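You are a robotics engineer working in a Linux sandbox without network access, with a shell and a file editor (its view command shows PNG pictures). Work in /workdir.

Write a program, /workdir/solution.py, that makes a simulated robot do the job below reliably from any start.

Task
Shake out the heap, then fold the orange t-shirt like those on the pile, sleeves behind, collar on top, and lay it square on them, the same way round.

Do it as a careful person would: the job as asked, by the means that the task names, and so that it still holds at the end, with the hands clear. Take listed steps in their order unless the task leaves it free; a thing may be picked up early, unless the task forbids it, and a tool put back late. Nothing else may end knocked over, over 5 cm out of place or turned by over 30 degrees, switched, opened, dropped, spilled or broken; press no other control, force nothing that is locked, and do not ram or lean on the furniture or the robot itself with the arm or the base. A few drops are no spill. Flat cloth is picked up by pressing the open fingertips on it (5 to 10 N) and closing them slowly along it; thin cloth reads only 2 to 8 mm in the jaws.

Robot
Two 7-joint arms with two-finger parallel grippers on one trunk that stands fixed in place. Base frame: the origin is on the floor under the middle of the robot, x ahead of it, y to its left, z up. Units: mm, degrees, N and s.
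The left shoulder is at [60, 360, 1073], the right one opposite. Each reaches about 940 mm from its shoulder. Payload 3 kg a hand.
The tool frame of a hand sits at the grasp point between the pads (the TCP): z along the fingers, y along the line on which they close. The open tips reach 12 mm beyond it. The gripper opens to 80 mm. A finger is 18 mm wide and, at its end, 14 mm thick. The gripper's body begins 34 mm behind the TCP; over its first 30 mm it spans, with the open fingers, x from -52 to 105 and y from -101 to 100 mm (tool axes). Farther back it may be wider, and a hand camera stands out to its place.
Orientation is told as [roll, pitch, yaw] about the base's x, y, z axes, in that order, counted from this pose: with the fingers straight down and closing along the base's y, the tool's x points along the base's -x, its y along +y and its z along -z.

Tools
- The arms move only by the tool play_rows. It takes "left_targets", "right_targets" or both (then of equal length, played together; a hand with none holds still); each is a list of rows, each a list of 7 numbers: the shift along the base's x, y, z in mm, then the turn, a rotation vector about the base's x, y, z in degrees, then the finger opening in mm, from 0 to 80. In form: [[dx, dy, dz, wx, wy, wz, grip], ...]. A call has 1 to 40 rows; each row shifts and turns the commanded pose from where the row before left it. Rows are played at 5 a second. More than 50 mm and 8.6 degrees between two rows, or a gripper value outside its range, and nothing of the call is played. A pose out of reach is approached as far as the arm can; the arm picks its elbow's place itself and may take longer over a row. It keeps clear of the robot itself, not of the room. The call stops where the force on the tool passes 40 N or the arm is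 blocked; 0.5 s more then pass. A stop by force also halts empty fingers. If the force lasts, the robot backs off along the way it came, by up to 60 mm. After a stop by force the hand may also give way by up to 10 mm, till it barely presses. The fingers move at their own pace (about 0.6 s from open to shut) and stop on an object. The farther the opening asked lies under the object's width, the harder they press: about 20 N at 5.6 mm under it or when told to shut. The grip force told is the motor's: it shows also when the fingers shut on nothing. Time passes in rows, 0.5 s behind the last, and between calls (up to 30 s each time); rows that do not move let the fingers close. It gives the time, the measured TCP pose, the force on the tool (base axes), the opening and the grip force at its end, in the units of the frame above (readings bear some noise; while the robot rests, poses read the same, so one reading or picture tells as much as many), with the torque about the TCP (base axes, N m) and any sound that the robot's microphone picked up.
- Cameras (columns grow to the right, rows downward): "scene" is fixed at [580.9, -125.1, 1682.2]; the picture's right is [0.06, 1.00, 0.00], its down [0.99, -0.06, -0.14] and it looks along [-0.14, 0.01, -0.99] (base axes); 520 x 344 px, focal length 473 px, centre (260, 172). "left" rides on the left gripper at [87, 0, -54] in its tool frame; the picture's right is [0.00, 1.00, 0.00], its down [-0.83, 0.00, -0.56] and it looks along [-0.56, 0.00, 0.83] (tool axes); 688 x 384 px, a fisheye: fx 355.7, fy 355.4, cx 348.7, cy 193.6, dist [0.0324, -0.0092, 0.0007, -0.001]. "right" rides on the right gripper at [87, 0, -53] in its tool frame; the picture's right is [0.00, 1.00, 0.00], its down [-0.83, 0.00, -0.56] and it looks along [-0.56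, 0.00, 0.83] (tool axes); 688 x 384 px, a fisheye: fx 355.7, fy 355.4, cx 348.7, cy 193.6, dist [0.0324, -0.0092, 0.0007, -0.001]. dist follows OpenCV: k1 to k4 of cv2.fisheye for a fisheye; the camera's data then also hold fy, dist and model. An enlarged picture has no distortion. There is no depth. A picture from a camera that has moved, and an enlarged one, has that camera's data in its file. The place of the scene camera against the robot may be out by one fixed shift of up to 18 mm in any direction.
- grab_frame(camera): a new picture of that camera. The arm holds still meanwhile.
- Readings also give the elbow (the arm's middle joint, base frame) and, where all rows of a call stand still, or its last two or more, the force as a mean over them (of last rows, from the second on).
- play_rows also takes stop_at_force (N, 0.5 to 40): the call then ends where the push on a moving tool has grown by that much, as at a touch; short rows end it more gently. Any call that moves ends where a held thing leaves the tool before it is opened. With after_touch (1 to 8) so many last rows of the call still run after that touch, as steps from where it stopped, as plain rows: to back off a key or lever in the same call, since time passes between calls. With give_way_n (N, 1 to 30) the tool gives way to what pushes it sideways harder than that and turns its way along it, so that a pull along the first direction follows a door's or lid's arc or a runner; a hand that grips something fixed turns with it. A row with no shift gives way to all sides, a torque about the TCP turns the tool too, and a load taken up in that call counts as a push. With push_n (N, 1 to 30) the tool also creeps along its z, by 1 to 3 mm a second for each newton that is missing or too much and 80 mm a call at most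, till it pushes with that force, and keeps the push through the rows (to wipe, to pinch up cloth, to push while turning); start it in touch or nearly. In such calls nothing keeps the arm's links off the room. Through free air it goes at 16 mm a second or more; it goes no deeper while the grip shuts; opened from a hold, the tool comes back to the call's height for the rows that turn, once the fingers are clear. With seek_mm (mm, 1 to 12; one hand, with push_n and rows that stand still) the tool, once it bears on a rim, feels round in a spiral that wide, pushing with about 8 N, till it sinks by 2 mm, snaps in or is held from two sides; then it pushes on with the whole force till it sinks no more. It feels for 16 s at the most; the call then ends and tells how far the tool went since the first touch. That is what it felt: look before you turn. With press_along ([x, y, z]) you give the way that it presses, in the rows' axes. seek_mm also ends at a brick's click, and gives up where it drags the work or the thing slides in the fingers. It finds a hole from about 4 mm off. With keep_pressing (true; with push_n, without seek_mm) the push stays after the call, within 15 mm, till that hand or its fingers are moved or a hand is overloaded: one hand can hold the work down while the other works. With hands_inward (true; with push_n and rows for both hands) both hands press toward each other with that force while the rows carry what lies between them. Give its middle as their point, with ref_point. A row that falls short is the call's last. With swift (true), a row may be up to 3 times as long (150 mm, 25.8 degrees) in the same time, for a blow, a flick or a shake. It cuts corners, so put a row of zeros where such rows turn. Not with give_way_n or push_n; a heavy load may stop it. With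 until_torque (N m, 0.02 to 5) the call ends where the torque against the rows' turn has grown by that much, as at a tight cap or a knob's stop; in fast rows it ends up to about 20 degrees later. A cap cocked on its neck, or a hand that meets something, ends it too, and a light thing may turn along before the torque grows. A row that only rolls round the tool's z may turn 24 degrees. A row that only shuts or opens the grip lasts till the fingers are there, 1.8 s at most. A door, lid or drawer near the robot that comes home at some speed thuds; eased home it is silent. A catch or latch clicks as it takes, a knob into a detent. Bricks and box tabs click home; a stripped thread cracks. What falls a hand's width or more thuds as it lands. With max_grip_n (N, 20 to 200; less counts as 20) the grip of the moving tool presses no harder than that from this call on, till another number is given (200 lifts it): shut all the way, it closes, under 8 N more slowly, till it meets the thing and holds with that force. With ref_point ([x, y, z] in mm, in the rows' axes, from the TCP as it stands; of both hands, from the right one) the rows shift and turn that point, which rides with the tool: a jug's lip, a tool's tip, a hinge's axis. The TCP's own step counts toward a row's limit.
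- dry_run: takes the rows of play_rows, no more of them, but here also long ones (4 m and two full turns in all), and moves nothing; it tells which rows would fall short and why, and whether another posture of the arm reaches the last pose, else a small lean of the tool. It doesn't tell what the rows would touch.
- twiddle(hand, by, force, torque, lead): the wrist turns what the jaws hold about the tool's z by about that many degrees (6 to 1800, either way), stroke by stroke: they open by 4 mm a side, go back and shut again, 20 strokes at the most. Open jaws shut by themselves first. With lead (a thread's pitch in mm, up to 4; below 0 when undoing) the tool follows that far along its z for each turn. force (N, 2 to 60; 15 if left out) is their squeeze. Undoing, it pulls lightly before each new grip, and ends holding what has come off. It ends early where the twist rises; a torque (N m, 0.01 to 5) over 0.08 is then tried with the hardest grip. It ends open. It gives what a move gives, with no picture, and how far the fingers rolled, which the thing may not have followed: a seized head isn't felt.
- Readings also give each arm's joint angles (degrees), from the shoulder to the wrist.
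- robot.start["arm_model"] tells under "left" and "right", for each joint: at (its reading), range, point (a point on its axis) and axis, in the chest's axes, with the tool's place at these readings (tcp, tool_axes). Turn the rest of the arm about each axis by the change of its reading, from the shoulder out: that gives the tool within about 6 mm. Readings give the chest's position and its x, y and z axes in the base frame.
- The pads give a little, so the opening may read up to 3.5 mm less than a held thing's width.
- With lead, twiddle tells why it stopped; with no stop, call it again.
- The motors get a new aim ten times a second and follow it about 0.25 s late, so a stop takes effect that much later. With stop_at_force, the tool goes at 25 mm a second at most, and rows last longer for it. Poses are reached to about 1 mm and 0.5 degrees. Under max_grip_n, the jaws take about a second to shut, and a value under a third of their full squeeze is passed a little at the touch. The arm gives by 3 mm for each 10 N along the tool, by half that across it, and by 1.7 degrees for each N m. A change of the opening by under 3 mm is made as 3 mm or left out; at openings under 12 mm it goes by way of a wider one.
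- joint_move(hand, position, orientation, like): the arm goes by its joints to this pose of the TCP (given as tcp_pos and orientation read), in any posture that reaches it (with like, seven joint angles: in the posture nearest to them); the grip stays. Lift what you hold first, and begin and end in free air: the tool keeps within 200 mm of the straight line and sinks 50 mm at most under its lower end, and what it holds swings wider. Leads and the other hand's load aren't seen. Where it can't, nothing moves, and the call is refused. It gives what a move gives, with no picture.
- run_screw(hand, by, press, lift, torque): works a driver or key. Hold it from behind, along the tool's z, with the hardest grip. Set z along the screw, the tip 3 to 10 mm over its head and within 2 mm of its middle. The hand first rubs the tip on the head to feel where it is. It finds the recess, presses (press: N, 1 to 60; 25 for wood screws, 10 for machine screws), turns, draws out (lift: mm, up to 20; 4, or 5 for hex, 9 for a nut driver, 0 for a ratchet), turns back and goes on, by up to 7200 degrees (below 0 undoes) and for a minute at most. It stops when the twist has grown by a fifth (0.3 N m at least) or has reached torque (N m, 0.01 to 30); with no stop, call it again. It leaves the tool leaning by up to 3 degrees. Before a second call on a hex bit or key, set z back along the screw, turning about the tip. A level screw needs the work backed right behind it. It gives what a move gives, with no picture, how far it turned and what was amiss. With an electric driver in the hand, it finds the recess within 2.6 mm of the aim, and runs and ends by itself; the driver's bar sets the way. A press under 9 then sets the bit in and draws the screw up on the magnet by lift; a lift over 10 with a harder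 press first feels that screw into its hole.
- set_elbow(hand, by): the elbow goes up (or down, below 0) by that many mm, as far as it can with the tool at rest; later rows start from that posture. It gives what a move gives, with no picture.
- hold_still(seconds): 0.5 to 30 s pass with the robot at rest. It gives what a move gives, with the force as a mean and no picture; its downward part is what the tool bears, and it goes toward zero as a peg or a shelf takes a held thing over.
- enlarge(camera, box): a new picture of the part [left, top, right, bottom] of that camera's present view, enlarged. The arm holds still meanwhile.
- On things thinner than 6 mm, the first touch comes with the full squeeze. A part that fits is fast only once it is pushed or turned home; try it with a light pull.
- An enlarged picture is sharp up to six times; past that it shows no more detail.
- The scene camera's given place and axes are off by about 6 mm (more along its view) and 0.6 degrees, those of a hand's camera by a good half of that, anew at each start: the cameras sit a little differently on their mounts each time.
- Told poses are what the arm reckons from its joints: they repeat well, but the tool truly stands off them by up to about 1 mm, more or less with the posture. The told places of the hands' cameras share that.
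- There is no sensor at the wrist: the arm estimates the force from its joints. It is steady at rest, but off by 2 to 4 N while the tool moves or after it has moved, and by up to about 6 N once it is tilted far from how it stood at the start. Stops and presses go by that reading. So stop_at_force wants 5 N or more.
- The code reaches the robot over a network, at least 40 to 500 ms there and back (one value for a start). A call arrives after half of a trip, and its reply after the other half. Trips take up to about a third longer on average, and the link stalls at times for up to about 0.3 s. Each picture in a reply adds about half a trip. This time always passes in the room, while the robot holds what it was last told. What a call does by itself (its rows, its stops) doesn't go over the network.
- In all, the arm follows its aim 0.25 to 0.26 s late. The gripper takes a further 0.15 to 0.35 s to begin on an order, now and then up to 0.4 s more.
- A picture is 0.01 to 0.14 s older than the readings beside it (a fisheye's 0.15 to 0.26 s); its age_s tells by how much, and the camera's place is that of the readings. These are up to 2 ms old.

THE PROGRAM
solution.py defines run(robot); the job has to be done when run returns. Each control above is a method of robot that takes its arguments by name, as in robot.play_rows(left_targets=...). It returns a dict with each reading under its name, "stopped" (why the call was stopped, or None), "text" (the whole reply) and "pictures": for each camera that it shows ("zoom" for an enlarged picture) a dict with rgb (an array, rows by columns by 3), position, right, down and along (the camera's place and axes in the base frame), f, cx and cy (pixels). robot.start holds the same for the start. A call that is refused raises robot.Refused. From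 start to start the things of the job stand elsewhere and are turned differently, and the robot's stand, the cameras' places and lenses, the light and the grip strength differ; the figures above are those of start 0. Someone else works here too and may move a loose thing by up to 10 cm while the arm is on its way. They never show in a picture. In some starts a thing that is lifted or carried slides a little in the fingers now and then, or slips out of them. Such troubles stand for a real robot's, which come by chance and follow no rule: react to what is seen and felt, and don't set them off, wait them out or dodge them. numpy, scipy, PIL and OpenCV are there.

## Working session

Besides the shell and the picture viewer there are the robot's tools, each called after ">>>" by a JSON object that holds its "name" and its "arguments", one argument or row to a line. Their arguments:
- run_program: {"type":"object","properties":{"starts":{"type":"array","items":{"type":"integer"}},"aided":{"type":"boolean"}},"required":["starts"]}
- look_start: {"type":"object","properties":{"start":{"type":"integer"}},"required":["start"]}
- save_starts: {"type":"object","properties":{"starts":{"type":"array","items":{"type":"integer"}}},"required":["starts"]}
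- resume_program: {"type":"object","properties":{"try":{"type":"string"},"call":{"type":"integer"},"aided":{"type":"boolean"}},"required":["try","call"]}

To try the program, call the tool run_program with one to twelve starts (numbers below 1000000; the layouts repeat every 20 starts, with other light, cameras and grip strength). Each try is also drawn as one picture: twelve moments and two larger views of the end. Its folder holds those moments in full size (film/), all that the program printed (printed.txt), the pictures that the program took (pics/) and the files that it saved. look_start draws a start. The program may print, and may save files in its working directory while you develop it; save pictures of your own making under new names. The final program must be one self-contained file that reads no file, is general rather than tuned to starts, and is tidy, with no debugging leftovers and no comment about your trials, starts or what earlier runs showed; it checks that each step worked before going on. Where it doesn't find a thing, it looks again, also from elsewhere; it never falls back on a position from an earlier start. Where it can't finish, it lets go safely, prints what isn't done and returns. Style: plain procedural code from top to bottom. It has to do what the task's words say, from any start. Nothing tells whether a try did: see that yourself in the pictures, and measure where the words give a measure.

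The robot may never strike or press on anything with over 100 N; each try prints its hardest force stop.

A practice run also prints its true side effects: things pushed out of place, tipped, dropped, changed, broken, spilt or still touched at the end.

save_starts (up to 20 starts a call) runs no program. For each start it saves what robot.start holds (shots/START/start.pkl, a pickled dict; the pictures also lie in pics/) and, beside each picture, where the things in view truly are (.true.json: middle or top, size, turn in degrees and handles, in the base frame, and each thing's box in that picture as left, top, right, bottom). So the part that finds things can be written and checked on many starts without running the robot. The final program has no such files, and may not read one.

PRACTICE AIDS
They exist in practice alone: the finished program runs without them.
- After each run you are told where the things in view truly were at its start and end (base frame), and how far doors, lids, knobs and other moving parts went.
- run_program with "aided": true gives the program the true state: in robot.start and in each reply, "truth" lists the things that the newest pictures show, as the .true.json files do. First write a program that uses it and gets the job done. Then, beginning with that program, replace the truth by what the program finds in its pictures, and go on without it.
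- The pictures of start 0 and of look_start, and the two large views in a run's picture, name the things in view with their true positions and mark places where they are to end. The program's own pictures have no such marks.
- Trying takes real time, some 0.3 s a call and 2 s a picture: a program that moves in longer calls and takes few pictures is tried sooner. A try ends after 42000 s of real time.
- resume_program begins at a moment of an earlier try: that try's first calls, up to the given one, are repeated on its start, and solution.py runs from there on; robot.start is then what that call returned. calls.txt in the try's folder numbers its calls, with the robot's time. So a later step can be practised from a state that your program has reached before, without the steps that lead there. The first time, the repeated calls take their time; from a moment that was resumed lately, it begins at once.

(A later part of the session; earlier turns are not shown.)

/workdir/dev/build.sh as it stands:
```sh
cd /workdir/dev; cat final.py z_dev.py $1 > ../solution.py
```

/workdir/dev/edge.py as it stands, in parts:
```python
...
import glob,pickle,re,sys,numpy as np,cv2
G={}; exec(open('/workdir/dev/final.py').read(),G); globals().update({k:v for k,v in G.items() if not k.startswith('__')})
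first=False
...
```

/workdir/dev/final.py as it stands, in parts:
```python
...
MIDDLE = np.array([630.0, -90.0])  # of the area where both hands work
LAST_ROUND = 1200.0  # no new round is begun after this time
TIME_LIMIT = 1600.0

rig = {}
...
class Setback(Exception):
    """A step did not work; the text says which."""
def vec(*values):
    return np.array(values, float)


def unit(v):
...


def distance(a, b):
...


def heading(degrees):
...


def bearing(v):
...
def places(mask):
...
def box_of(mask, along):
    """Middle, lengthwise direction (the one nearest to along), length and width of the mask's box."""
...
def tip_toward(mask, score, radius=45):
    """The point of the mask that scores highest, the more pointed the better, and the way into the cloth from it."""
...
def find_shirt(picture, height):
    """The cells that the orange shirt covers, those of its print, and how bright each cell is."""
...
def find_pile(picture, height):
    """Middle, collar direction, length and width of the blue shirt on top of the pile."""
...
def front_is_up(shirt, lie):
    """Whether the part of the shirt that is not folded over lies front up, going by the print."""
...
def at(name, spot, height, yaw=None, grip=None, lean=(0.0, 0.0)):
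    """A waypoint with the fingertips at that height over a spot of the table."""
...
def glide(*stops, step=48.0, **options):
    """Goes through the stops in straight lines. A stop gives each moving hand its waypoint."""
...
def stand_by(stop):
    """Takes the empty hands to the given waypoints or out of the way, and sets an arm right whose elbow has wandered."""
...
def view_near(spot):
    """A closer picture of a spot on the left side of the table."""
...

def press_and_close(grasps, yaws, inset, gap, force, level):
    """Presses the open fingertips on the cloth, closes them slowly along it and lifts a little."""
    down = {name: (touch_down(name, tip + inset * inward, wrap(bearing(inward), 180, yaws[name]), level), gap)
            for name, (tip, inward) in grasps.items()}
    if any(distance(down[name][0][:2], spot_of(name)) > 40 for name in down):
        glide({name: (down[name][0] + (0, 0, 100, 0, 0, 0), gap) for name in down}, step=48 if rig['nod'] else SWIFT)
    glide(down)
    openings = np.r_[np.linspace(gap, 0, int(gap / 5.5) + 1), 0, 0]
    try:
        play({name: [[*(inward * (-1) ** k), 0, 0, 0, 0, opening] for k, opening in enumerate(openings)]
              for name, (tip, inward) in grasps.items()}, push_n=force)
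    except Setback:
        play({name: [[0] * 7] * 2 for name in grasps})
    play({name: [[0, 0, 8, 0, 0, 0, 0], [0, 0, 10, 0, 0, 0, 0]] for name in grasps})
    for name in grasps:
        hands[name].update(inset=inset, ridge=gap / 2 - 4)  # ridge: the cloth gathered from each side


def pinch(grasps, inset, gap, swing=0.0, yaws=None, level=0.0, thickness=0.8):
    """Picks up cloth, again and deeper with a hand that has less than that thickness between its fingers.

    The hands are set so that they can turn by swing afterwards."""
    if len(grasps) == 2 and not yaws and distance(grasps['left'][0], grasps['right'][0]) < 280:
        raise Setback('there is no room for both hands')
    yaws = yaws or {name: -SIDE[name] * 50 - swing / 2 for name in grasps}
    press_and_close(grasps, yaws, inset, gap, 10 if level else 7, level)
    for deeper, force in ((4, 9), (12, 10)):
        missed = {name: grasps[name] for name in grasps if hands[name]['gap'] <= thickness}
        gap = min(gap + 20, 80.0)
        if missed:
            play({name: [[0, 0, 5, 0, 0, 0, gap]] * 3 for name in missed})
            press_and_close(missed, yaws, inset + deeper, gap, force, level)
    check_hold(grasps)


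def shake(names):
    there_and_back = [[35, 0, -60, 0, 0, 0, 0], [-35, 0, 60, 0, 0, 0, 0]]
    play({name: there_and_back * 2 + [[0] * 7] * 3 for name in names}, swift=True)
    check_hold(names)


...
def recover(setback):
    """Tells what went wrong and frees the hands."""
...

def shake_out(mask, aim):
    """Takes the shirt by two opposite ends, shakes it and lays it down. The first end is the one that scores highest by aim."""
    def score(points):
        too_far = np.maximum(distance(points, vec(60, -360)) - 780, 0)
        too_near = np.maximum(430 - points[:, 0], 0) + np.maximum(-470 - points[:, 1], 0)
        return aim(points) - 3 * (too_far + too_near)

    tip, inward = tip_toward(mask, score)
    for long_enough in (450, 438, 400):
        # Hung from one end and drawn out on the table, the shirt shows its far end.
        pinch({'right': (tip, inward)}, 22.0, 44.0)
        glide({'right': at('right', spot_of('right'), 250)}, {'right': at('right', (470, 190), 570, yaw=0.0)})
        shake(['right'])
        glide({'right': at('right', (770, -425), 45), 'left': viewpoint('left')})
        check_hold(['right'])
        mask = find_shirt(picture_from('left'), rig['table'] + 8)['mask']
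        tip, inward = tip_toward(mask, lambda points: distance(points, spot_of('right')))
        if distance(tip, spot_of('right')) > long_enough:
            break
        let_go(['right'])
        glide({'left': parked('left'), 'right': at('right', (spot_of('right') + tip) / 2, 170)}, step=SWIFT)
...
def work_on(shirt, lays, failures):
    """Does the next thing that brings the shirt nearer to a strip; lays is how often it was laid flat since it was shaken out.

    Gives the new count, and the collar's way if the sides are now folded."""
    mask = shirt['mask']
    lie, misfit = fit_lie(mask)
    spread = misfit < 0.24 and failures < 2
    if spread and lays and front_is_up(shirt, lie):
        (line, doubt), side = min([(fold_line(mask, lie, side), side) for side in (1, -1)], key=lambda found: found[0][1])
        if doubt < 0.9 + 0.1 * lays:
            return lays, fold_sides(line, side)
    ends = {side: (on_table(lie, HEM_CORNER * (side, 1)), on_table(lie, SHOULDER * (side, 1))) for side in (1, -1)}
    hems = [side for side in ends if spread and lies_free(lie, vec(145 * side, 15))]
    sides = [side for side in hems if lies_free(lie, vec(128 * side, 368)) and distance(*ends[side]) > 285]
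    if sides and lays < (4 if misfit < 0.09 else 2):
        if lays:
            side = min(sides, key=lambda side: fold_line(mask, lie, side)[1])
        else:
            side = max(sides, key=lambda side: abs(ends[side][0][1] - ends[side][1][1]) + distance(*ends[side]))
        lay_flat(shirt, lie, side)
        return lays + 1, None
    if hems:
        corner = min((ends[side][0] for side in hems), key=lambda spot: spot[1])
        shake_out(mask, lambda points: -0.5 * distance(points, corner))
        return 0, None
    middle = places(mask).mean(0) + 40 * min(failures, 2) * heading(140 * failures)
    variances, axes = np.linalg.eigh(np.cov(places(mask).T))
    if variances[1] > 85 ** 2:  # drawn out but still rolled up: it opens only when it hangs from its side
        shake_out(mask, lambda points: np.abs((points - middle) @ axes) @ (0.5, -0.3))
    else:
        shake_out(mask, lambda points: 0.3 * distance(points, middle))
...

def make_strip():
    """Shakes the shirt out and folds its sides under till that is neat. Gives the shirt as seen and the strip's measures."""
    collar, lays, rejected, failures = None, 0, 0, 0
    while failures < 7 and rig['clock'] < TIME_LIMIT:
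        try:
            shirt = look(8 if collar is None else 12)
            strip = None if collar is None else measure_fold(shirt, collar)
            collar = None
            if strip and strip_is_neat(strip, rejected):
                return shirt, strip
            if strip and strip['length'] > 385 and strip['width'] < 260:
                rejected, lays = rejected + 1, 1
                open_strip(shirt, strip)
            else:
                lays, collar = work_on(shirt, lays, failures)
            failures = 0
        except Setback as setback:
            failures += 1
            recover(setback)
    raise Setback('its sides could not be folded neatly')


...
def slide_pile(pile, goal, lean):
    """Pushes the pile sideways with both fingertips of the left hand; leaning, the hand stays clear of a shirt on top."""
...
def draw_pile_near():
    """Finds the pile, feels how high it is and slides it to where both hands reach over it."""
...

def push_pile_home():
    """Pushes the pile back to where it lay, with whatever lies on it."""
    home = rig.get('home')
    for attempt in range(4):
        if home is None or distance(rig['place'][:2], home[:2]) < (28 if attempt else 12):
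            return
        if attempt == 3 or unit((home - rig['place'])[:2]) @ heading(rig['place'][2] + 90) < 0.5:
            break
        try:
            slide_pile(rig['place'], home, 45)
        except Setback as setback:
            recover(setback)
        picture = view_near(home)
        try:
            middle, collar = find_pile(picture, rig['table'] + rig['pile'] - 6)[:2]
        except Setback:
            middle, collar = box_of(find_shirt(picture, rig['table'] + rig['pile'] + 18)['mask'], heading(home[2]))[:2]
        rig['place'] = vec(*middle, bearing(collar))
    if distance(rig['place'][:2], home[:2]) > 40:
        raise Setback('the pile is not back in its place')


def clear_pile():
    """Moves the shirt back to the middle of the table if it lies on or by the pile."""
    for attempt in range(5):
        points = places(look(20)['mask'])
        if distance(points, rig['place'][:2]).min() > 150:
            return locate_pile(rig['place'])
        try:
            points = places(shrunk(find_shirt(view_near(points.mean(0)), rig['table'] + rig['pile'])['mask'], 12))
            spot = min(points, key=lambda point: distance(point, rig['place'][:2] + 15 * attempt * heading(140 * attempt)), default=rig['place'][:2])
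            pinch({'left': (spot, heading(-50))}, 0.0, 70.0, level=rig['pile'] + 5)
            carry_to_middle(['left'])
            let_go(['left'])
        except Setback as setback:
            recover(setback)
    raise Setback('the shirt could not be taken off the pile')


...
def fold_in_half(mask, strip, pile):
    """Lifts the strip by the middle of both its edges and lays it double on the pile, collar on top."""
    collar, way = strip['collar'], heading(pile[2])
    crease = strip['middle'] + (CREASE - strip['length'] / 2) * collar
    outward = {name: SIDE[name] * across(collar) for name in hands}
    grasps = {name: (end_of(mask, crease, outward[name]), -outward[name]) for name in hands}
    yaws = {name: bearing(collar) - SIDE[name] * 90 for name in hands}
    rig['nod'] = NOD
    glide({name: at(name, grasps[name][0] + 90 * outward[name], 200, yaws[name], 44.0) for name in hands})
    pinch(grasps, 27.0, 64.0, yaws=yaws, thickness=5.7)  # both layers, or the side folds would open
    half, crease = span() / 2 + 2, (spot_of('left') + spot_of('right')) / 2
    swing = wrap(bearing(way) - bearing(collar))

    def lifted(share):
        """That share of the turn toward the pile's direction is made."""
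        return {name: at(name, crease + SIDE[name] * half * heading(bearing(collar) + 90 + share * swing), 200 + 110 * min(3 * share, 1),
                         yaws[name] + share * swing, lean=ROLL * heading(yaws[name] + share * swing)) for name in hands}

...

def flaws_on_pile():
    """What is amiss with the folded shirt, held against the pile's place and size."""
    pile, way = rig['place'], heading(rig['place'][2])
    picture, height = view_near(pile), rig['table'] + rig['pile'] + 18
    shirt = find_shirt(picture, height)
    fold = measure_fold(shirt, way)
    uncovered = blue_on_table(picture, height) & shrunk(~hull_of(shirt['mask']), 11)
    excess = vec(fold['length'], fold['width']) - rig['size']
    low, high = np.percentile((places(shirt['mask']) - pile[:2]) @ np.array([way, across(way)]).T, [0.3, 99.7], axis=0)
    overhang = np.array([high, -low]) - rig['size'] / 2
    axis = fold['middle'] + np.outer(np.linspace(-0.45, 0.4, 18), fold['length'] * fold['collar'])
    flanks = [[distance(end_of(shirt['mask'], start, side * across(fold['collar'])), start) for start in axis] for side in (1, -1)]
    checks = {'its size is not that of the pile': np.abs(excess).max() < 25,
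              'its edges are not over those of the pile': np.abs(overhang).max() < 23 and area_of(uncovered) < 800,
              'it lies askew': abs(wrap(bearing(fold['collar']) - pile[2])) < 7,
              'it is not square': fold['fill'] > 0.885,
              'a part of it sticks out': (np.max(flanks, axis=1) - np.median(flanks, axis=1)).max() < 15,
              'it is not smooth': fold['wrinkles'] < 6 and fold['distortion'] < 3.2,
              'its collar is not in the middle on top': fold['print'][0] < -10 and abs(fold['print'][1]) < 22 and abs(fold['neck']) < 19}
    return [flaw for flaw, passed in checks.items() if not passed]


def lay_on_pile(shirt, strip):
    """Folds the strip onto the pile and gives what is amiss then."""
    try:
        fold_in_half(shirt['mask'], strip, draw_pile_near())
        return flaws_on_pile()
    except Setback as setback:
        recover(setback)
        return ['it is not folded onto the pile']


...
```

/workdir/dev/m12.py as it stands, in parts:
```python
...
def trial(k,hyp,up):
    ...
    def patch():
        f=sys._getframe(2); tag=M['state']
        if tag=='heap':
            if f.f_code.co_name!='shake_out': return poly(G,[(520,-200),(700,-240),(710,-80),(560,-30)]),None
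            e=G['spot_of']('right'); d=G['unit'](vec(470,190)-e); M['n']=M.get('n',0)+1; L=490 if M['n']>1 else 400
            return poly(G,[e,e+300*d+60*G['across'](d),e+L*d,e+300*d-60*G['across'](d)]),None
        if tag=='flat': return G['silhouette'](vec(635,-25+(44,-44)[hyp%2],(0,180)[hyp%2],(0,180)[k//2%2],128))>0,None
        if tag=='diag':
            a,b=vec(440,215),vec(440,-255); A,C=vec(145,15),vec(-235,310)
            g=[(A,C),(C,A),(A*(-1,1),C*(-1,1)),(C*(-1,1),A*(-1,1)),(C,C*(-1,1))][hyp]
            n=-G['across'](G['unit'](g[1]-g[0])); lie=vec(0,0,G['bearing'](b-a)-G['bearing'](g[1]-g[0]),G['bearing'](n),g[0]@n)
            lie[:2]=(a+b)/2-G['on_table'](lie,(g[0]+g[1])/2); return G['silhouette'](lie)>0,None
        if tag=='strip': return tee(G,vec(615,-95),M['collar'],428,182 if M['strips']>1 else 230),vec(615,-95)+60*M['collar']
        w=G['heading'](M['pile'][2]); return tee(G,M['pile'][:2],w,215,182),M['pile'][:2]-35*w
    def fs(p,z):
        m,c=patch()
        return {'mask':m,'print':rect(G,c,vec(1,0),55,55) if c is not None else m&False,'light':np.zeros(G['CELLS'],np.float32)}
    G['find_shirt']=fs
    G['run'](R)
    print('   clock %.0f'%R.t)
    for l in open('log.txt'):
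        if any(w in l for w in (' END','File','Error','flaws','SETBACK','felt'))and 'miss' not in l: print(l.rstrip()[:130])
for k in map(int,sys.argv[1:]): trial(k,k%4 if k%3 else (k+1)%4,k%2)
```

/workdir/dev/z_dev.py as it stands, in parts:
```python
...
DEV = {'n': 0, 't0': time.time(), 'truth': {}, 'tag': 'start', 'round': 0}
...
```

```bash
cd /workdir; mkdir -p dev/old13; cp dev/final.py dev/old13/final.py; python3 - <<'E'
s=open('dev/final.py').read()
def rep(a,b,n=1):
    global s
    assert s.count(a)==n,(a,s.count(a)); s=s.replace(a,b)
# limits
rep("LAST_ROUND = 1200.0","MOST_LAYS = 4  # how often the shirt is laid flat before it is shaken out afresh\nLAST_ROUND = 1100.0")
rep("TIME_LIMIT = 1600.0","TIME_LIMIT = 1750.0")
# pinch force
rep("def pinch(grasps, inset, gap, swing=0.0, yaws=None, level=0.0, thickness=0.8):","def pinch(grasps, inset, gap, swing=0.0, yaws=None, level=0.0, thickness=0.8, force=7):")
rep("press_and_close(grasps, yaws, inset, gap, 10 if level else 7, level)","press_and_close(grasps, yaws, inset, gap, force, level)")
rep("yaws=yaws, thickness=5.7)","yaws=yaws, thickness=5.1, force=9)")
rep("level=rig['pile'] + 5)","level=rig['pile'] + 5, force=9)")
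# shake
rep("""def shake(names):
    there_and_back = [[35, 0, -60, 0, 0, 0, 0], [-35, 0, 60, 0, 0, 0, 0]]""","""def shake(names, whip=0.0):
    there_and_back = [[35, -whip, -60, 0, 0, 0, 0], [-35, whip, 60, 0, 0, 0, 0]]""")
a=s.index("def shake_out(mask, aim):"); b=s.index("        # Hung from one end")
s=s[:a]+'''def first_end(mask, corner, failures):
    """The grasp by which the right hand lifts the shirt to shake it out: at the given corner of the hem, if one is known."""
    middle = places(mask).mean(0) + 40 * min(failures, 2) * heading(140 * failures)
    variances, axes = np.linalg.eigh(np.cov(places(mask).T))

    def score(points):
        if corner is not None:
            merit = -0.5 * distance(points, corner)
        elif variances[1] > 85 ** 2:  # drawn out but still rolled up: it opens only when it hangs from its side
            merit = np.abs((points - middle) @ axes) @ (0.5, -0.3)
        else:
            merit = 0.3 * distance(points, middle)
        too_far = np.maximum(distance(points, vec(60, -360)) - 780, 0)
        too_near = np.maximum(430 - points[:, 0], 0) + np.maximum(-470 - points[:, 1], 0)
        return merit - 3 * (too_far + too_near)

    return tip_toward(mask, score)


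def shake_out(tip, inward, regrasp, whip):
    """Takes the shirt by two opposite ends, shakes it and lays it down. With regrasp, the end given is not kept as one of them."""
    for long_enough in (np.inf if regrasp else 450, 438, 400):
'''+s[b:]
rep("shake(['right'])","shake(['right'], whip)")
rep("if spread and lays and front_is_up(shirt, lie):","if spread and 0 < lays <= MOST_LAYS and front_is_up(shirt, lie):")
rep("lays < (4 if misfit < 0.09 else 2)","lays < (MOST_LAYS if misfit < 0.09 else 2)")
a=s.index("    if hems:\n"); b=s.index("def make_strip")
s=s[:a]+'''    # If laying it flat did not help, its front and back may have shifted, and then the hem's corners are false ones.
    corner = min((ends[side][0] for side in hems), key=lambda spot: spot[1], default=None)
    shake_out(*first_end(mask, corner, failures), regrasp=lays > 1, whip=45 * min(failures, 2))
    return 0, None


'''+s[b:]
rep("""                rejected, lays = rejected + 1, 1
""","""                rejected += 1
                lays = 1 if rejected % 2 else MOST_LAYS + 1
""")
# pile
a=s.index("def push_pile_home"); b=s.index("def clear_pile")
s=s[:a]+'''def top_of_pile(place):
    """The place of whichever shirt lies uppermost on the pile, which is expected at the given place."""
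    picture = view_near(place)
    try:
        middle, collar = find_pile(picture, rig['table'] + rig['pile'] - 6)[:2]
    except Setback:
        middle, collar = box_of(find_shirt(picture, rig['table'] + rig['pile'] + 18)['mask'], heading(place[2]))[:2]
    return vec(*middle, bearing(collar))


def push_pile_home():
    """Pushes the pile back to where it lay, with whatever lies on it."""
    home = rig.get('home')
    for attempt in range(4):
        if home is None or distance(rig['place'][:2], home[:2]) < (28 if attempt else 12):
            return
        if attempt == 3 or unit((home - rig['place'])[:2]) @ heading(rig['place'][2] + 90) < 0.5:
            break
        before = top_of_pile(rig['place'])
        try:
            slide_pile(rig['place'], home, 45)
        except Setback as setback:
            recover(setback)
        rig['place'] = rig['place'] + top_of_pile(home) - before
    if distance(rig['place'][:2], home[:2]) > 40:
        raise Setback('the pile is not back in its place')


'''+s[b:]
rep('''def flaws_on_pile():''','''def pat_down(pile):
    """Presses the folded shirt lightly with the open fingertips, from its crease to its collar."""
    def over(ahead, height):
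        return {'left': at('left', pile[:2] + ahead * heading(pile[2]), rig['pile'] + height, pile[2], 80.0)}

    stand_by({'left': at('left', pile[:2] - 80 * heading(pile[2]), 260, pile[2], 80.0)})
    for ahead in (-80, -15, 50):
        glide(over(ahead, 65), over(ahead, 45))
        glide(over(ahead, 18), step=9)
        glide(over(ahead, 65), step=24)
    glide(over(50, 140))


def flaws_on_pile():''')
rep("""draw_pile_near())
        return flaws_on_pile()""","""draw_pile_near())
        pat_down(rig['place'])
        return flaws_on_pile()""")
rep("fold['distortion'] < 3.2","fold['distortion'] < 3.5")
open('dev/final.py','w').write(s)
open('dev/e14.py','w').write('''
DEV.update(redo=8200, no_round=9200, no_step=13800, pat=lambda: False)
def variant(v, r):
    pass
''')
E
sh dev/build.sh e14.py; cd dev; python3 m12.py 0 1 2 3 5 7 9 | grep -v "felt\|flaws \[\]"; cat mock.py | head -70
```

```text
== layout 0 hyp 1 up 0
249 s: folding again, since dev
The shirt lies folded on the pile.
   clock 477
== layout 1 hyp 1 up 1
247 s: folding again, since dev
The shirt lies folded on the pile.
   clock 473
== layout 2 hyp 2 up 0
251 s: folding again, since dev
The shirt lies folded on the pile.
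   clock 478
== layout 3 hyp 0 up 1
249 s: folding again, since dev
The shirt lies folded on the pile.
   clock 474
== layout 5 hyp 1 up 1
251 s: folding again, since dev
The shirt lies folded on the pile.
   clock 480
== layout 7 hyp 3 up 1
249 s: folding again, since dev
The shirt lies folded on the pile.
   clock 478
== layout 9 hyp 2 up 1
249 s: folding again, since dev
The shirt lies folded on the pile.
   clock 476
"""kinematic mock: python3 dev/mock.py variant kind"""
import sys,os; sys.path.insert(0,'/workdir/dev')
import geo, numpy as np, cv2, pickle
from scipy.spatial.transform import Rotation as Rot
from scipy.spatial.distance import cdist
def body(h,q):
    P,T,pts,ax=geo.fk(h,q,True); S=[]
    def cap(a,b,r):
        for t in np.linspace(0,1,8): S.append([*(a+t*(b-a)),r])
    cap(pts[3],pts[4],55); cap(pts[4],P-T[:,2]*207,55); cap(P-T[:,2]*260,P-T[:,2]*110,48)
    cap(P-T[:,2]*66-T[:,1]*70,P-T[:,2]*66+T[:,1]*70,34); cap(P-T[:,2]*66,P-T[:,2]*66+T[:,0]*85,28); cap(P,P-T[:,2]*40,14)
    return np.array(S)
class Refused(Exception): pass
class Robot:
    Refused=Refused
    def __init__(s,k):
        st=pickle.load(open(f'/workdir/shots/{k}/start.pkl','rb')); s.start=st; s.t=0
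        s.q={h:np.array(st[h+'_joint angles'],float) for h in('left','right')}
        s.P={};s.T={};s.g={}
        for h in s.q: s.P[h]=np.array(st[h+'_tcp_pos'],float); s.T[h]=geo.ori(*st[h+'_orientation']); s.g[h]=80
        s.floor=754.6
    def reply(s):
        r={'clock':s.t,'stopped':None,'text':'','pictures':{}}
        for h in s.q:
            r[h+'_tcp_pos']=s.P[h].copy(); r[h+'_orientation']=Rot.from_matrix(s.T[h]@geo.R0.T).as_euler('xyz',degrees=True)
            r[h+'_finger_gap']=max(s.g[h],3); r[h+'_wrist_force']=[0,0,0]; r[h+'_joint angles']=s.q[h]; r[h+'_grip_force']=0
        return r
    def play_rows(s,left_targets=None,right_targets=None,**o):
        R={h:v for h,v in(('left',left_targets),('right',right_targets)) if v}
        n=len(next(iter(R.values()))); assert n<=40 and all(len(v)==n for v in R.values())
        k=3 if o.get('swift') else 1; worst=0; near=1e9; low=1e9; lim=''
        if o.get('push_n'):
            for h in R: s.P[h]=s.P[h]+s.T[h][:,2]*min(80,(s.P[h][2]-s.floor)/-s.T[h][2,2])
        for i in range(n):
            for h in R:
                row=np.array(R[h][i]); assert np.linalg.norm(row[:3])<=50*k and np.linalg.norm(row[3:6])<=8.6*k and 0<=row[6]<=80,row
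                s.P[h]=s.P[h]+row[:3]; s.T[h]=Rot.from_rotvec(row[3:6],degrees=True).as_matrix()@s.T[h]; s.g[h]=row[6]
                s.q[h],e,a=geo.ik(h,s.P[h],s.T[h],s.q[h],30); worst=max(worst,e+3*a)
                lo,hi=np.array(geo.AM[h]['range']).T
                for j in np.where((s.q[h]<lo+4)|(s.q[h]>hi-4))[0]: lim=f'{h} J{j+1}={s.q[h][j]:.0f}'
                low=min(low,min((s.P[h]+s.T[h]@[x,y,-34])[2] for x,y in((-32,101),(32,101),(-32,-101),(32,-101),(105,30),(105,-30),(-52,0))))
            A,B=body('left',s.q['left']),body('right',s.q['right'])
            near=min(near,(cdist(A[:,:3],B[:,:3])-A[:,3:]-B[:,3]).min())
        s.t+=n*0.2+0.7
        f=sys._getframe(1); who=[]
        while f and f.f_code.co_name!='run':
            if f.f_code.co_name not in('play','glide'): who.append(f.f_code.co_name)
            f=f.f_back
        s.w=getattr(s,'w',0)+bool(worst>3 or near<-5 or low<742 or lim)
        if (worst>3 or near<-5 or low<742 or lim) and s.w<=6: print('  !! t=%.0f'%s.t,'<'.join(who),'miss %.0f near %.0f low %.0f'%(worst,near,low),lim,*[np.round(s.P[h]) for h in R])
        return s.reply()
    def grab_frame(s,camera):
        r=s.reply(); r['pictures']={camera:{}}; s.t+=0.4; return r
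    def hold_still(s,seconds): s.t+=seconds; return s.reply()
def load():
    G={}; exec(compile(open('/workdir/solution.py').read(),'solution.py','exec'),G); return G
def poly(G,pts):
    m=np.zeros(G['CELLS'],np.uint8); cv2.fillPoly(m,[np.int32(((np.array(pts)-G['CORNER'])/G['CELL'])[:,::-1])],1); return m>0
def rect(G,c,a,L,W):
    b=G['across'](a); return poly(G,[c+s*a*L/2+t*b*W/2 for s,t in((1,1),(1,-1),(-1,-1),(-1,1))])
```

```bash
cd /workdir/dev; sed "s/M\['strips'\]>1/M['strips']>2/; s/'flaws','SETBACK','felt'/'flaws','SETBACK','STAGE'/" m12.py > m13.py; python3 m13.py 1 2 | awk '/STAGE/{printf "%s ",$4; next}{print}'; cd ..; python3 -m pyflakes dev/final.py 2>&1 | head; awk 'length>140' dev/final.py | wc -l; cp dev/final.py solution.py; python3 -c "exec(open('solution.py').read())"; sed -n '/^def work_on/,/^# ---/p' solution.py
```

```text
== layout 1 hyp 1 up 1
382 s: folding again, since dev
The shirt lies folded on the pile.
   clock 608
heap side sides relay side sides relay side heap side sides pile half    7 379.8 flaws []
off back heap side sides pile half   10 585.1 flaws []
back   10 605.2 flaws []
== layout 2 hyp 2 up 0
385 s: folding again, since dev
The shirt lies folded on the pile.
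   clock 612
heap side sides relay side sides relay side heap side sides pile half    7 382.6 flaws []
off back heap side sides pile half   10 590.1 flaws []
back   10 610.0 flaws []
python3.13: No module named pyflakes
1
def work_on(shirt, lays, failures):
    """Does the next thing that brings the shirt nearer to a strip; lays is how often it was laid flat since it was shaken out.

    Gives the new count, and the collar's way if the sides are now folded."""
    mask = shirt['mask']
    lie, misfit = fit_lie(mask)
    spread = misfit < 0.24 and failures < 2
    if spread and 0 < lays <= MOST_LAYS and front_is_up(shirt, lie):
        (line, doubt), side = min([(fold_line(mask, lie, side), side) for side in (1, -1)], key=lambda found: found[0][1])
        if doubt < 0.9 + 0.1 * lays:
            return lays, fold_sides(line, side)
    ends = {side: (on_table(lie, HEM_CORNER * (side, 1)), on_table(lie, SHOULDER * (side, 1))) for side in (1, -1)}
    hems = [side for side in ends if spread and lies_free(lie, vec(145 * side, 15))]
    sides = [side for side in hems if lies_free(lie, vec(128 * side, 368)) and distance(*ends[side]) > 285]
    if sides and lays < (MOST_LAYS if misfit < 0.09 else 2):
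        if lays:
            side = min(sides, key=lambda side: fold_line(mask, lie, side)[1])
        else:
            side = max(sides, key=lambda side: abs(ends[side][0][1] - ends[side][1][1]) + distance(*ends[side]))
        lay_flat(shirt, lie, side)
        return lays + 1, None
    # If laying it flat did not help, its front and back may have shifted, and then the hem's corners are false ones.
    corner = min((ends[side][0] for side in hems), key=lambda spot: spot[1], default=None)
    shake_out(*first_end(mask, corner, failures), regrasp=lays > 1, whip=45 * min(failures, 2))
    return 0, None


def make_strip():
    """Shakes the shirt out and folds its sides under till that is neat. Gives the shirt as seen and the strip's measures."""
    collar, lays, rejected, failures = None, 0, 0, 0
    while failures < 7 and rig['clock'] < TIME_LIMIT:
        try:
            shirt = look(8 if collar is None else 12)
            strip = None if collar is None else measure_fold(shirt, collar)
            collar = None
            if strip and strip_is_neat(strip, rejected):
                return shirt, strip
            if strip and strip['length'] > 385 and strip['width'] < 260:
                rejected += 1
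                lays = 1 if rejected % 2 else MOST_LAYS + 1
                open_strip(shirt, strip)
            else:
                lays, collar = work_on(shirt, lays, failures)
            failures = 0
        except Setback as setback:
            failures += 1
            recover(setback)
    raise Setback('its sides could not be folded neatly')


# ---------------------------------------------------------------- the pile
```

>>> {"name": "run_program", "arguments": {
  "starts": [100,101,102,103,104,105,106,107,108,109,110,111]
}}

```text
start 100: the program ran to its end; ended at 727 s after 284 calls; force stops 0; side effects: none; picture: runs/019_start100/film.png
truly, at the start (base frame, mm): small t-shirt middle [612.0, -149.0, 772.0], its own corners (two of the hem, then the upper outer ends) [[691.0, -145.0, 741.0], [619.0, -154.0, 741.0], [563.0, -51.0, 741.0], [667.0, -226.0, 741.0]], the middle of its top edge [528.0, -127.0, 745.0], 20% lying open
truly, at the end (base frame, mm): small t-shirt middle [573.0, 454.0, 794.0], its own corners (two of the hem, then the upper outer ends) [[612.0, 546.0, 790.0], [684.0, 452.0, 788.0], [597.0, 512.0, 794.0], [624.0, 498.0, 790.0]], the middle of its top edge [686.0, 489.0, 783.0], 30% lying open; folded t-shirt middle [578.0, 458.0, 771.0], turned -64.0 degrees; folded t-shirt middle [592.0, 451.0, 750.0], turned -64.0 degrees; purple towel middle [908.0, 523.0, 758.0], its own corners [[886.0, 590.0, 743.0], [816.0, 443.0, 743.0], [1026.0, 425.0, 743.0], [906.0, 577.0, 788.0]], 32% lying open
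The shirt lies folded on the pile.

start 101: the program ran to its end; ended at 440 s after 164 calls; force stops 0; side effects: none; picture: runs/019_start101/film.png
truly, at the start (base frame, mm): small t-shirt middle [615.0, -153.0, 775.0], its own corners (two of the hem, then the upper outer ends) [[608.0, -197.0, 741.0], [588.0, -147.0, 742.0], [606.0, -37.0, 741.0], [673.0, -193.0, 741.0]], the middle of its top edge [616.0, -124.0, 797.0], 18% lying open
truly, at the end (base frame, mm): small t-shirt middle [590.0, 459.0, 797.0], its own corners (two of the hem, then the upper outer ends) [[653.0, 466.0, 793.0], [665.0, 415.0, 783.0], [664.0, 478.0, 795.0], [626.0, 461.0, 790.0]], the middle of its top edge [691.0, 399.0, 781.0], 28% lying open; folded t-shirt middle [593.0, 462.0, 771.0], turned -117.0 degrees; folded t-shirt middle [599.0, 456.0, 750.0], turned -116.0 degrees; purple towel middle [908.0, 523.0, 758.0], its own corners [[886.0, 590.0, 743.0], [816.0, 443.0, 743.0], [1026.0, 425.0, 743.0], [906.0, 577.0, 788.0]], 32% lying open
115 s: the shirt does not hang out to its full length
The shirt lies folded on the pile.

start 102: the program ran to its end; ended at 265 s after 108 calls; force stops 0; side effects: none; picture: runs/019_start102/film.png
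truly, at the start (base frame, mm): small t-shirt middle [612.0, -149.0, 772.0], its own corners (two of the hem, then the upper outer ends) [[691.0, -145.0, 741.0], [619.0, -154.0, 741.0], [563.0, -51.0, 741.0], [667.0, -226.0, 741.0]], the middle of its top edge [528.0, -127.0, 745.0], 20% lying open; folded t-shirt middle [650.0, 445.0, 771.0], turned -92.0 degrees; folded t-shirt middle [660.0, 435.0, 750.0], turned -95.0 degrees
truly, at the end (base frame, mm): small t-shirt middle [650.0, 456.0, 796.0], its own corners (two of the hem, then the upper outer ends) [[727.0, 484.0, 789.0], [733.0, 423.0, 801.0], [697.0, 468.0, 793.0], [692.0, 468.0, 790.0]], the middle of its top edge [766.0, 468.0, 782.0], 29% lying open; folded t-shirt middle [653.0, 450.0, 771.0], turned -88.0 degrees; folded t-shirt middle [663.0, 443.0, 750.0], turned -89.0 degrees; purple towel middle [908.0, 523.0, 758.0], its own corners [[886.0, 590.0, 743.0], [816.0, 443.0, 743.0], [1026.0, 425.0, 743.0], [906.0, 577.0, 788.0]], 32% lying open
The shirt lies folded on the pile.

start 103: the program ran to its end; ended at 292 s after 133 calls; force stops 0; side effects: none; picture: runs/019_start103/film.png
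truly, at the start (base frame, mm): small t-shirt middle [612.0, -149.0, 772.0], its own corners (two of the hem, then the upper outer ends) [[691.0, -145.0, 741.0], [619.0, -154.0, 741.0], [563.0, -51.0, 741.0], [667.0, -226.0, 741.0]], the middle of its top edge [528.0, -127.0, 745.0], 20% lying open
truly, at the end (base frame, mm): small t-shirt middle [608.0, 385.0, 795.0], its own corners (two of the hem, then the upper outer ends) [[633.0, 474.0, 784.0], [672.0, 426.0, 790.0], [638.0, 436.0, 791.0], [669.0, 406.0, 805.0]], the middle of its top edge [717.0, 438.0, 783.0], 29% lying open; folded t-shirt middle [616.0, 389.0, 771.0], turned -56.0 degrees; folded t-shirt middle [631.0, 385.0, 750.0], turned -57.0 degrees; purple towel middle [908.0, 523.0, 758.0], its own corners [[886.0, 590.0, 743.0], [816.0, 443.0, 743.0], [1026.0, 425.0, 743.0], [906.0, 577.0, 788.0]], 32% lying open
The shirt lies folded on the pile.

start 104: the program ran to its end; ended at 295 s after 129 calls; force stops 0; side effects: none; picture: runs/019_start104/film.png
truly, at the start (base frame, mm): small t-shirt middle [615.0, -127.0, 775.0], its own corners (two of the hem, then the upper outer ends) [[622.0, -83.0, 741.0], [642.0, -133.0, 742.0], [624.0, -243.0, 741.0], [557.0, -87.0, 741.0]], the middle of its top edge [614.0, -156.0, 796.0], 18% lying open
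truly, at the end (base frame, mm): small t-shirt middle [609.0, 486.0, 796.0], its own corners (two of the hem, then the upper outer ends) [[679.0, 493.0, 787.0], [672.0, 416.0, 789.0], [644.0, 483.0, 794.0], [664.0, 454.0, 787.0]], the middle of its top edge [720.0, 447.0, 783.0], 29% lying open; folded t-shirt middle [611.0, 484.0, 771.0], turned -108.0 degrees; folded t-shirt middle [619.0, 469.0, 750.0], turned -107.0 degrees; purple towel middle [908.0, 523.0, 758.0], its own corners [[886.0, 590.0, 743.0], [816.0, 443.0, 743.0], [1026.0, 425.0, 743.0], [906.0, 577.0, 788.0]], 32% lying open
The shirt lies folded on the pile.

start 105: the program ran to its end; ended at 288 s after 120 calls; force stops 0; side effects: none; picture: runs/019_start105/film.png
truly, at the start (base frame, mm): small t-shirt middle [618.0, -131.0, 772.0], its own corners (two of the hem, then the upper outer ends) [[539.0, -135.0, 741.0], [611.0, -126.0, 741.0], [667.0, -229.0, 741.0], [563.0, -54.0, 741.0]], the middle of its top edge [702.0, -153.0, 745.0], 21% lying open; folded t-shirt middle [629.0, 476.0, 771.0], turned -108.0 degrees; folded t-shirt middle [635.0, 467.0, 750.0], turned -111.0 degrees
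truly, at the end (base frame, mm): small t-shirt middle [619.0, 479.0, 795.0], its own corners (two of the hem, then the upper outer ends) [[689.0, 483.0, 799.0], [683.0, 395.0, 796.0], [684.0, 473.0, 786.0], [672.0, 468.0, 793.0]], the middle of its top edge [731.0, 459.0, 782.0], 30% lying open; folded t-shirt middle [621.0, 479.0, 771.0], turned -105.0 degrees; folded t-shirt middle [629.0, 465.0, 750.0], turned -105.0 degrees; purple towel middle [908.0, 523.0, 758.0], its own corners [[886.0, 590.0, 743.0], [816.0, 443.0, 743.0], [1026.0, 425.0, 743.0], [906.0, 577.0, 788.0]], 32% lying open
Not done with the shirt: its size is not that of the pile.

start 106: the program ran to its end; ended at 628 s after 268 calls; force stops 0; side effects: none; picture: runs/019_start106/film.png
truly, at the start (base frame, mm): small t-shirt middle [615.0, -127.0, 775.0], its own corners (two of the hem, then the upper outer ends) [[622.0, -83.0, 741.0], [642.0, -133.0, 742.0], [624.0, -243.0, 741.0], [557.0, -87.0, 741.0]], the middle of its top edge [614.0, -156.0, 796.0], 18% lying open
truly, at the end (base frame, mm): small t-shirt middle [601.0, 393.0, 796.0], its own corners (two of the hem, then the upper outer ends) [[658.0, 443.0, 794.0], [692.0, 430.0, 790.0], [634.0, 408.0, 791.0], [662.0, 383.0, 801.0]], the middle of its top edge [704.0, 439.0, 783.0], 27% lying open; folded t-shirt middle [616.0, 393.0, 771.0], turned -62.0 degrees; folded t-shirt middle [629.0, 387.0, 750.0], turned -62.0 degrees; purple towel middle [908.0, 523.0, 758.0], its own corners [[886.0, 590.0, 743.0], [816.0, 443.0, 743.0], [1026.0, 425.0, 743.0], [906.0, 577.0, 788.0]], 32% lying open
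272 s: folding again, since it lies askew and it is not square and a part of it sticks out and it is not smooth
The shirt lies folded on the pile.

start 107: the program ran to its end; ended at 260 s after 117 calls; force stops 0; side effects: none; picture: runs/019_start107/film.png
truly, at the start (base frame, mm): small t-shirt middle [618.0, -131.0, 772.0], its own corners (two of the hem, then the upper outer ends) [[539.0, -136.0, 741.0], [611.0, -127.0, 741.0], [667.0, -229.0, 741.0], [563.0, -54.0, 741.0]], the middle of its top edge [702.0, -153.0, 745.0], 21% lying open
truly, at the end (base frame, mm): small t-shirt middle [621.0, 456.0, 796.0], its own corners (two of the hem, then the upper outer ends) [[705.0, 452.0, 794.0], [708.0, 426.0, 786.0], [652.0, 453.0, 800.0], [645.0, 411.0, 804.0]], the middle of its top edge [721.0, 409.0, 785.0], 26% lying open; folded t-shirt middle [630.0, 460.0, 771.0], turned -109.0 degrees; folded t-shirt middle [639.0, 447.0, 750.0], turned -109.0 degrees; purple towel middle [908.0, 522.0, 758.0], its own corners [[886.0, 590.0, 743.0], [816.0, 443.0, 743.0], [1026.0, 425.0, 743.0], [906.0, 577.0, 788.0]], 32% lying open
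The shirt lies folded on the pile.

start 108: the program ran to its end; ended at 1120 s after 486 calls; force stops 0; side effects: none; picture: runs/019_start108/film.png
truly, at the start (base frame, mm): small t-shirt middle [615.0, -127.0, 775.0], its own corners (two of the hem, then the upper outer ends) [[622.0, -83.0, 741.0], [642.0, -133.0, 742.0], [624.0, -243.0, 741.0], [557.0, -87.0, 741.0]], the middle of its top edge [614.0, -157.0, 796.0], 18% lying open; folded t-shirt middle [625.0, 437.0, 771.0], turned -63.0 degrees; folded t-shirt middle [638.0, 431.0, 750.0], turned -65.0 degrees
truly, at the end (base frame, mm): small t-shirt middle [590.0, 430.0, 796.0], its own corners (two of the hem, then the upper outer ends) [[658.0, 495.0, 787.0], [687.0, 430.0, 788.0], [603.0, 502.0, 808.0], [635.0, 406.0, 791.0]], the middle of its top edge [680.0, 496.0, 783.0], 26% lying open; folded t-shirt middle [601.0, 425.0, 771.0], turned -61.0 degrees; folded t-shirt middle [617.0, 418.0, 750.0], turned -61.0 degrees; purple towel middle [908.0, 522.0, 758.0], its own corners [[886.0, 590.0, 743.0], [816.0, 443.0, 743.0], [1026.0, 425.0, 743.0], [906.0, 577.0, 788.0]], 32% lying open
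822 s: folding again, since it lies askew and it is not square
The shirt lies folded on the pile.

start 109: the program ran to its end; ended at 1188 s after 440 calls; force stops 0; side effects: none; picture: runs/019_start109/film.png
truly, at the start (base frame, mm): small t-shirt middle [615.0, -153.0, 775.0], its own corners (two of the hem, then the upper outer ends) [[608.0, -197.0, 741.0], [588.0, -147.0, 742.0], [605.0, -38.0, 741.0], [673.0, -193.0, 741.0]], the middle of its top edge [616.0, -124.0, 797.0], 18% lying open
truly, at the end (base frame, mm): small t-shirt middle [586.0, 415.0, 795.0], its own corners (two of the hem, then the upper outer ends) [[639.0, 456.0, 797.0], [662.0, 383.0, 788.0], [643.0, 440.0, 787.0], [659.0, 403.0, 798.0]], the middle of its top edge [700.0, 397.0, 786.0], 31% lying open; folded t-shirt middle [592.0, 414.0, 771.0], turned -96.0 degrees; folded t-shirt middle [602.0, 403.0, 750.0], turned -96.0 degrees; purple towel middle [908.0, 522.0, 758.0], its own corners [[886.0, 590.0, 743.0], [816.0, 443.0, 743.0], [1026.0, 425.0, 743.0], [906.0, 577.0, 788.0]], 32% lying open
Not done with the shirt: its size is not that of the pile; it is not square.

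start 110: the program ran to its end; ended at 835 s after 321 calls; force stops 0; side effects: none; picture: runs/019_start110/film.png
truly, at the start (base frame, mm): small t-shirt middle [615.0, -127.0, 775.0], its own corners (two of the hem, then the upper outer ends) [[622.0, -83.0, 741.0], [642.0, -133.0, 742.0], [624.0, -243.0, 741.0], [557.0, -87.0, 741.0]], the middle of its top edge [614.0, -156.0, 796.0], 18% lying open
truly, at the end (base frame, mm): small t-shirt middle [607.0, 386.0, 796.0], its own corners (two of the hem, then the upper outer ends) [[661.0, 447.0, 788.0], [661.0, 394.0, 786.0], [638.0, 400.0, 786.0], [672.0, 386.0, 799.0]], the middle of its top edge [717.0, 431.0, 783.0], 29% lying open; folded t-shirt middle [610.0, 390.0, 771.0], turned -67.0 degrees; folded t-shirt middle [624.0, 384.0, 750.0], turned -67.0 degrees; purple towel middle [908.0, 523.0, 758.0], its own corners [[886.0, 590.0, 743.0], [816.0, 443.0, 743.0], [1026.0, 425.0, 743.0], [906.0, 577.0, 788.0]], 32% lying open
The shirt lies folded on the pile.

start 111: the program ran to its end; ended at 247 s after 119 calls; force stops 0; side effects: none; picture: runs/019_start111/film.png
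truly, at the start (base frame, mm): small t-shirt middle [618.0, -131.0, 772.0], its own corners (two of the hem, then the upper outer ends) [[539.0, -136.0, 741.0], [611.0, -127.0, 741.0], [667.0, -229.0, 741.0], [563.0, -54.0, 741.0]], the middle of its top edge [702.0, -153.0, 745.0], 21% lying open; folded t-shirt middle [564.0, 382.0, 771.0], turned -92.0 degrees; folded t-shirt middle [574.0, 372.0, 750.0], turned -94.0 degrees
truly, at the end (base frame, mm): small t-shirt middle [558.0, 390.0, 796.0], its own corners (two of the hem, then the upper outer ends) [[620.0, 414.0, 783.0], [638.0, 364.0, 790.0], [624.0, 417.0, 796.0], [614.0, 385.0, 786.0]], the middle of its top edge [674.0, 395.0, 782.0], 29% lying open; folded t-shirt middle [561.0, 383.0, 771.0], turned -90.0 degrees; folded t-shirt middle [574.0, 376.0, 750.0], turned -91.0 degrees; purple towel middle [908.0, 522.0, 758.0], its own corners [[886.0, 590.0, 743.0], [816.0, 443.0, 743.0], [1026.0, 425.0, 743.0], [906.0, 577.0, 788.0]], 32% lying open
The shirt lies folded on the pile.
```

```bash
cd /workdir; cmp solution.py dev/final.py && echo same; cp solution.py dev/final_019.py; ls runs/019_start105 runs/019_start105/film; ls runs/019_start105/pics | tail -n 8; cat runs/019_start105/printed.txt; f=$(ls runs/019_start105/pics/*.json | tail -n 1); cat $f | head -c 700; echo; tail -n 25 runs/019_start105/calls.txt | cut -c1-120
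```

```text
same
runs/019_start105:
calls.txt
film
film.png
pics
printed.txt
solution.py

runs/019_start105/film:
00_0s.png
01_24s.png
02_36s.png
03_61s.png
04_79s.png
05_99s.png
06_113s.png
07_148s.png
08_178s.png
09_217s.png
10_247s.png
11_288s.png
133_left.json
133_left.png
136_left.json
136_left.png
144_left.json
144_left.png
147_left.json
147_left.png
Not done with the shirt: its size is not that of the pile.
{"position": [567.6, 468.8, 1248.4], "right": [-0.0073, 1.0, -0.0018], "down": [0.997, 0.0074, 0.0773], "along": [0.0773, -0.0012, -0.997], "f": 355.7, "cx": 348.7, "cy": 193.6, "fy": 355.4, "dist": [0.0324, -0.0092, 0.0007, -0.001], "model": "fisheye", "age_s": 0.164}
96 250.9 s play_rows
97 252.4 s play_rows
98 253.5 s play_rows
99 254.8 s play_rows
100 256.4 s play_rows
101 257.5 s play_rows
102 258.7 s play_rows
103 261.0 s play_rows
104 262.2 s hold_still
105 262.4 s grab_frame
106 263.8 s play_rows
107 265.0 s hold_still
108 265.2 s grab_frame
109 270.1 s play_rows
110 272.8 s play_rows
111 275.5 s play_rows
112 278.0 s play_rows
113 280.9 s play_rows
114 282.1 s hold_still
115 282.3 s grab_frame
116 283.6 s play_rows
117 284.8 s hold_still
118 285.0 s grab_frame
119 286.8 s play_rows
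120 288.0 s hold_still
```

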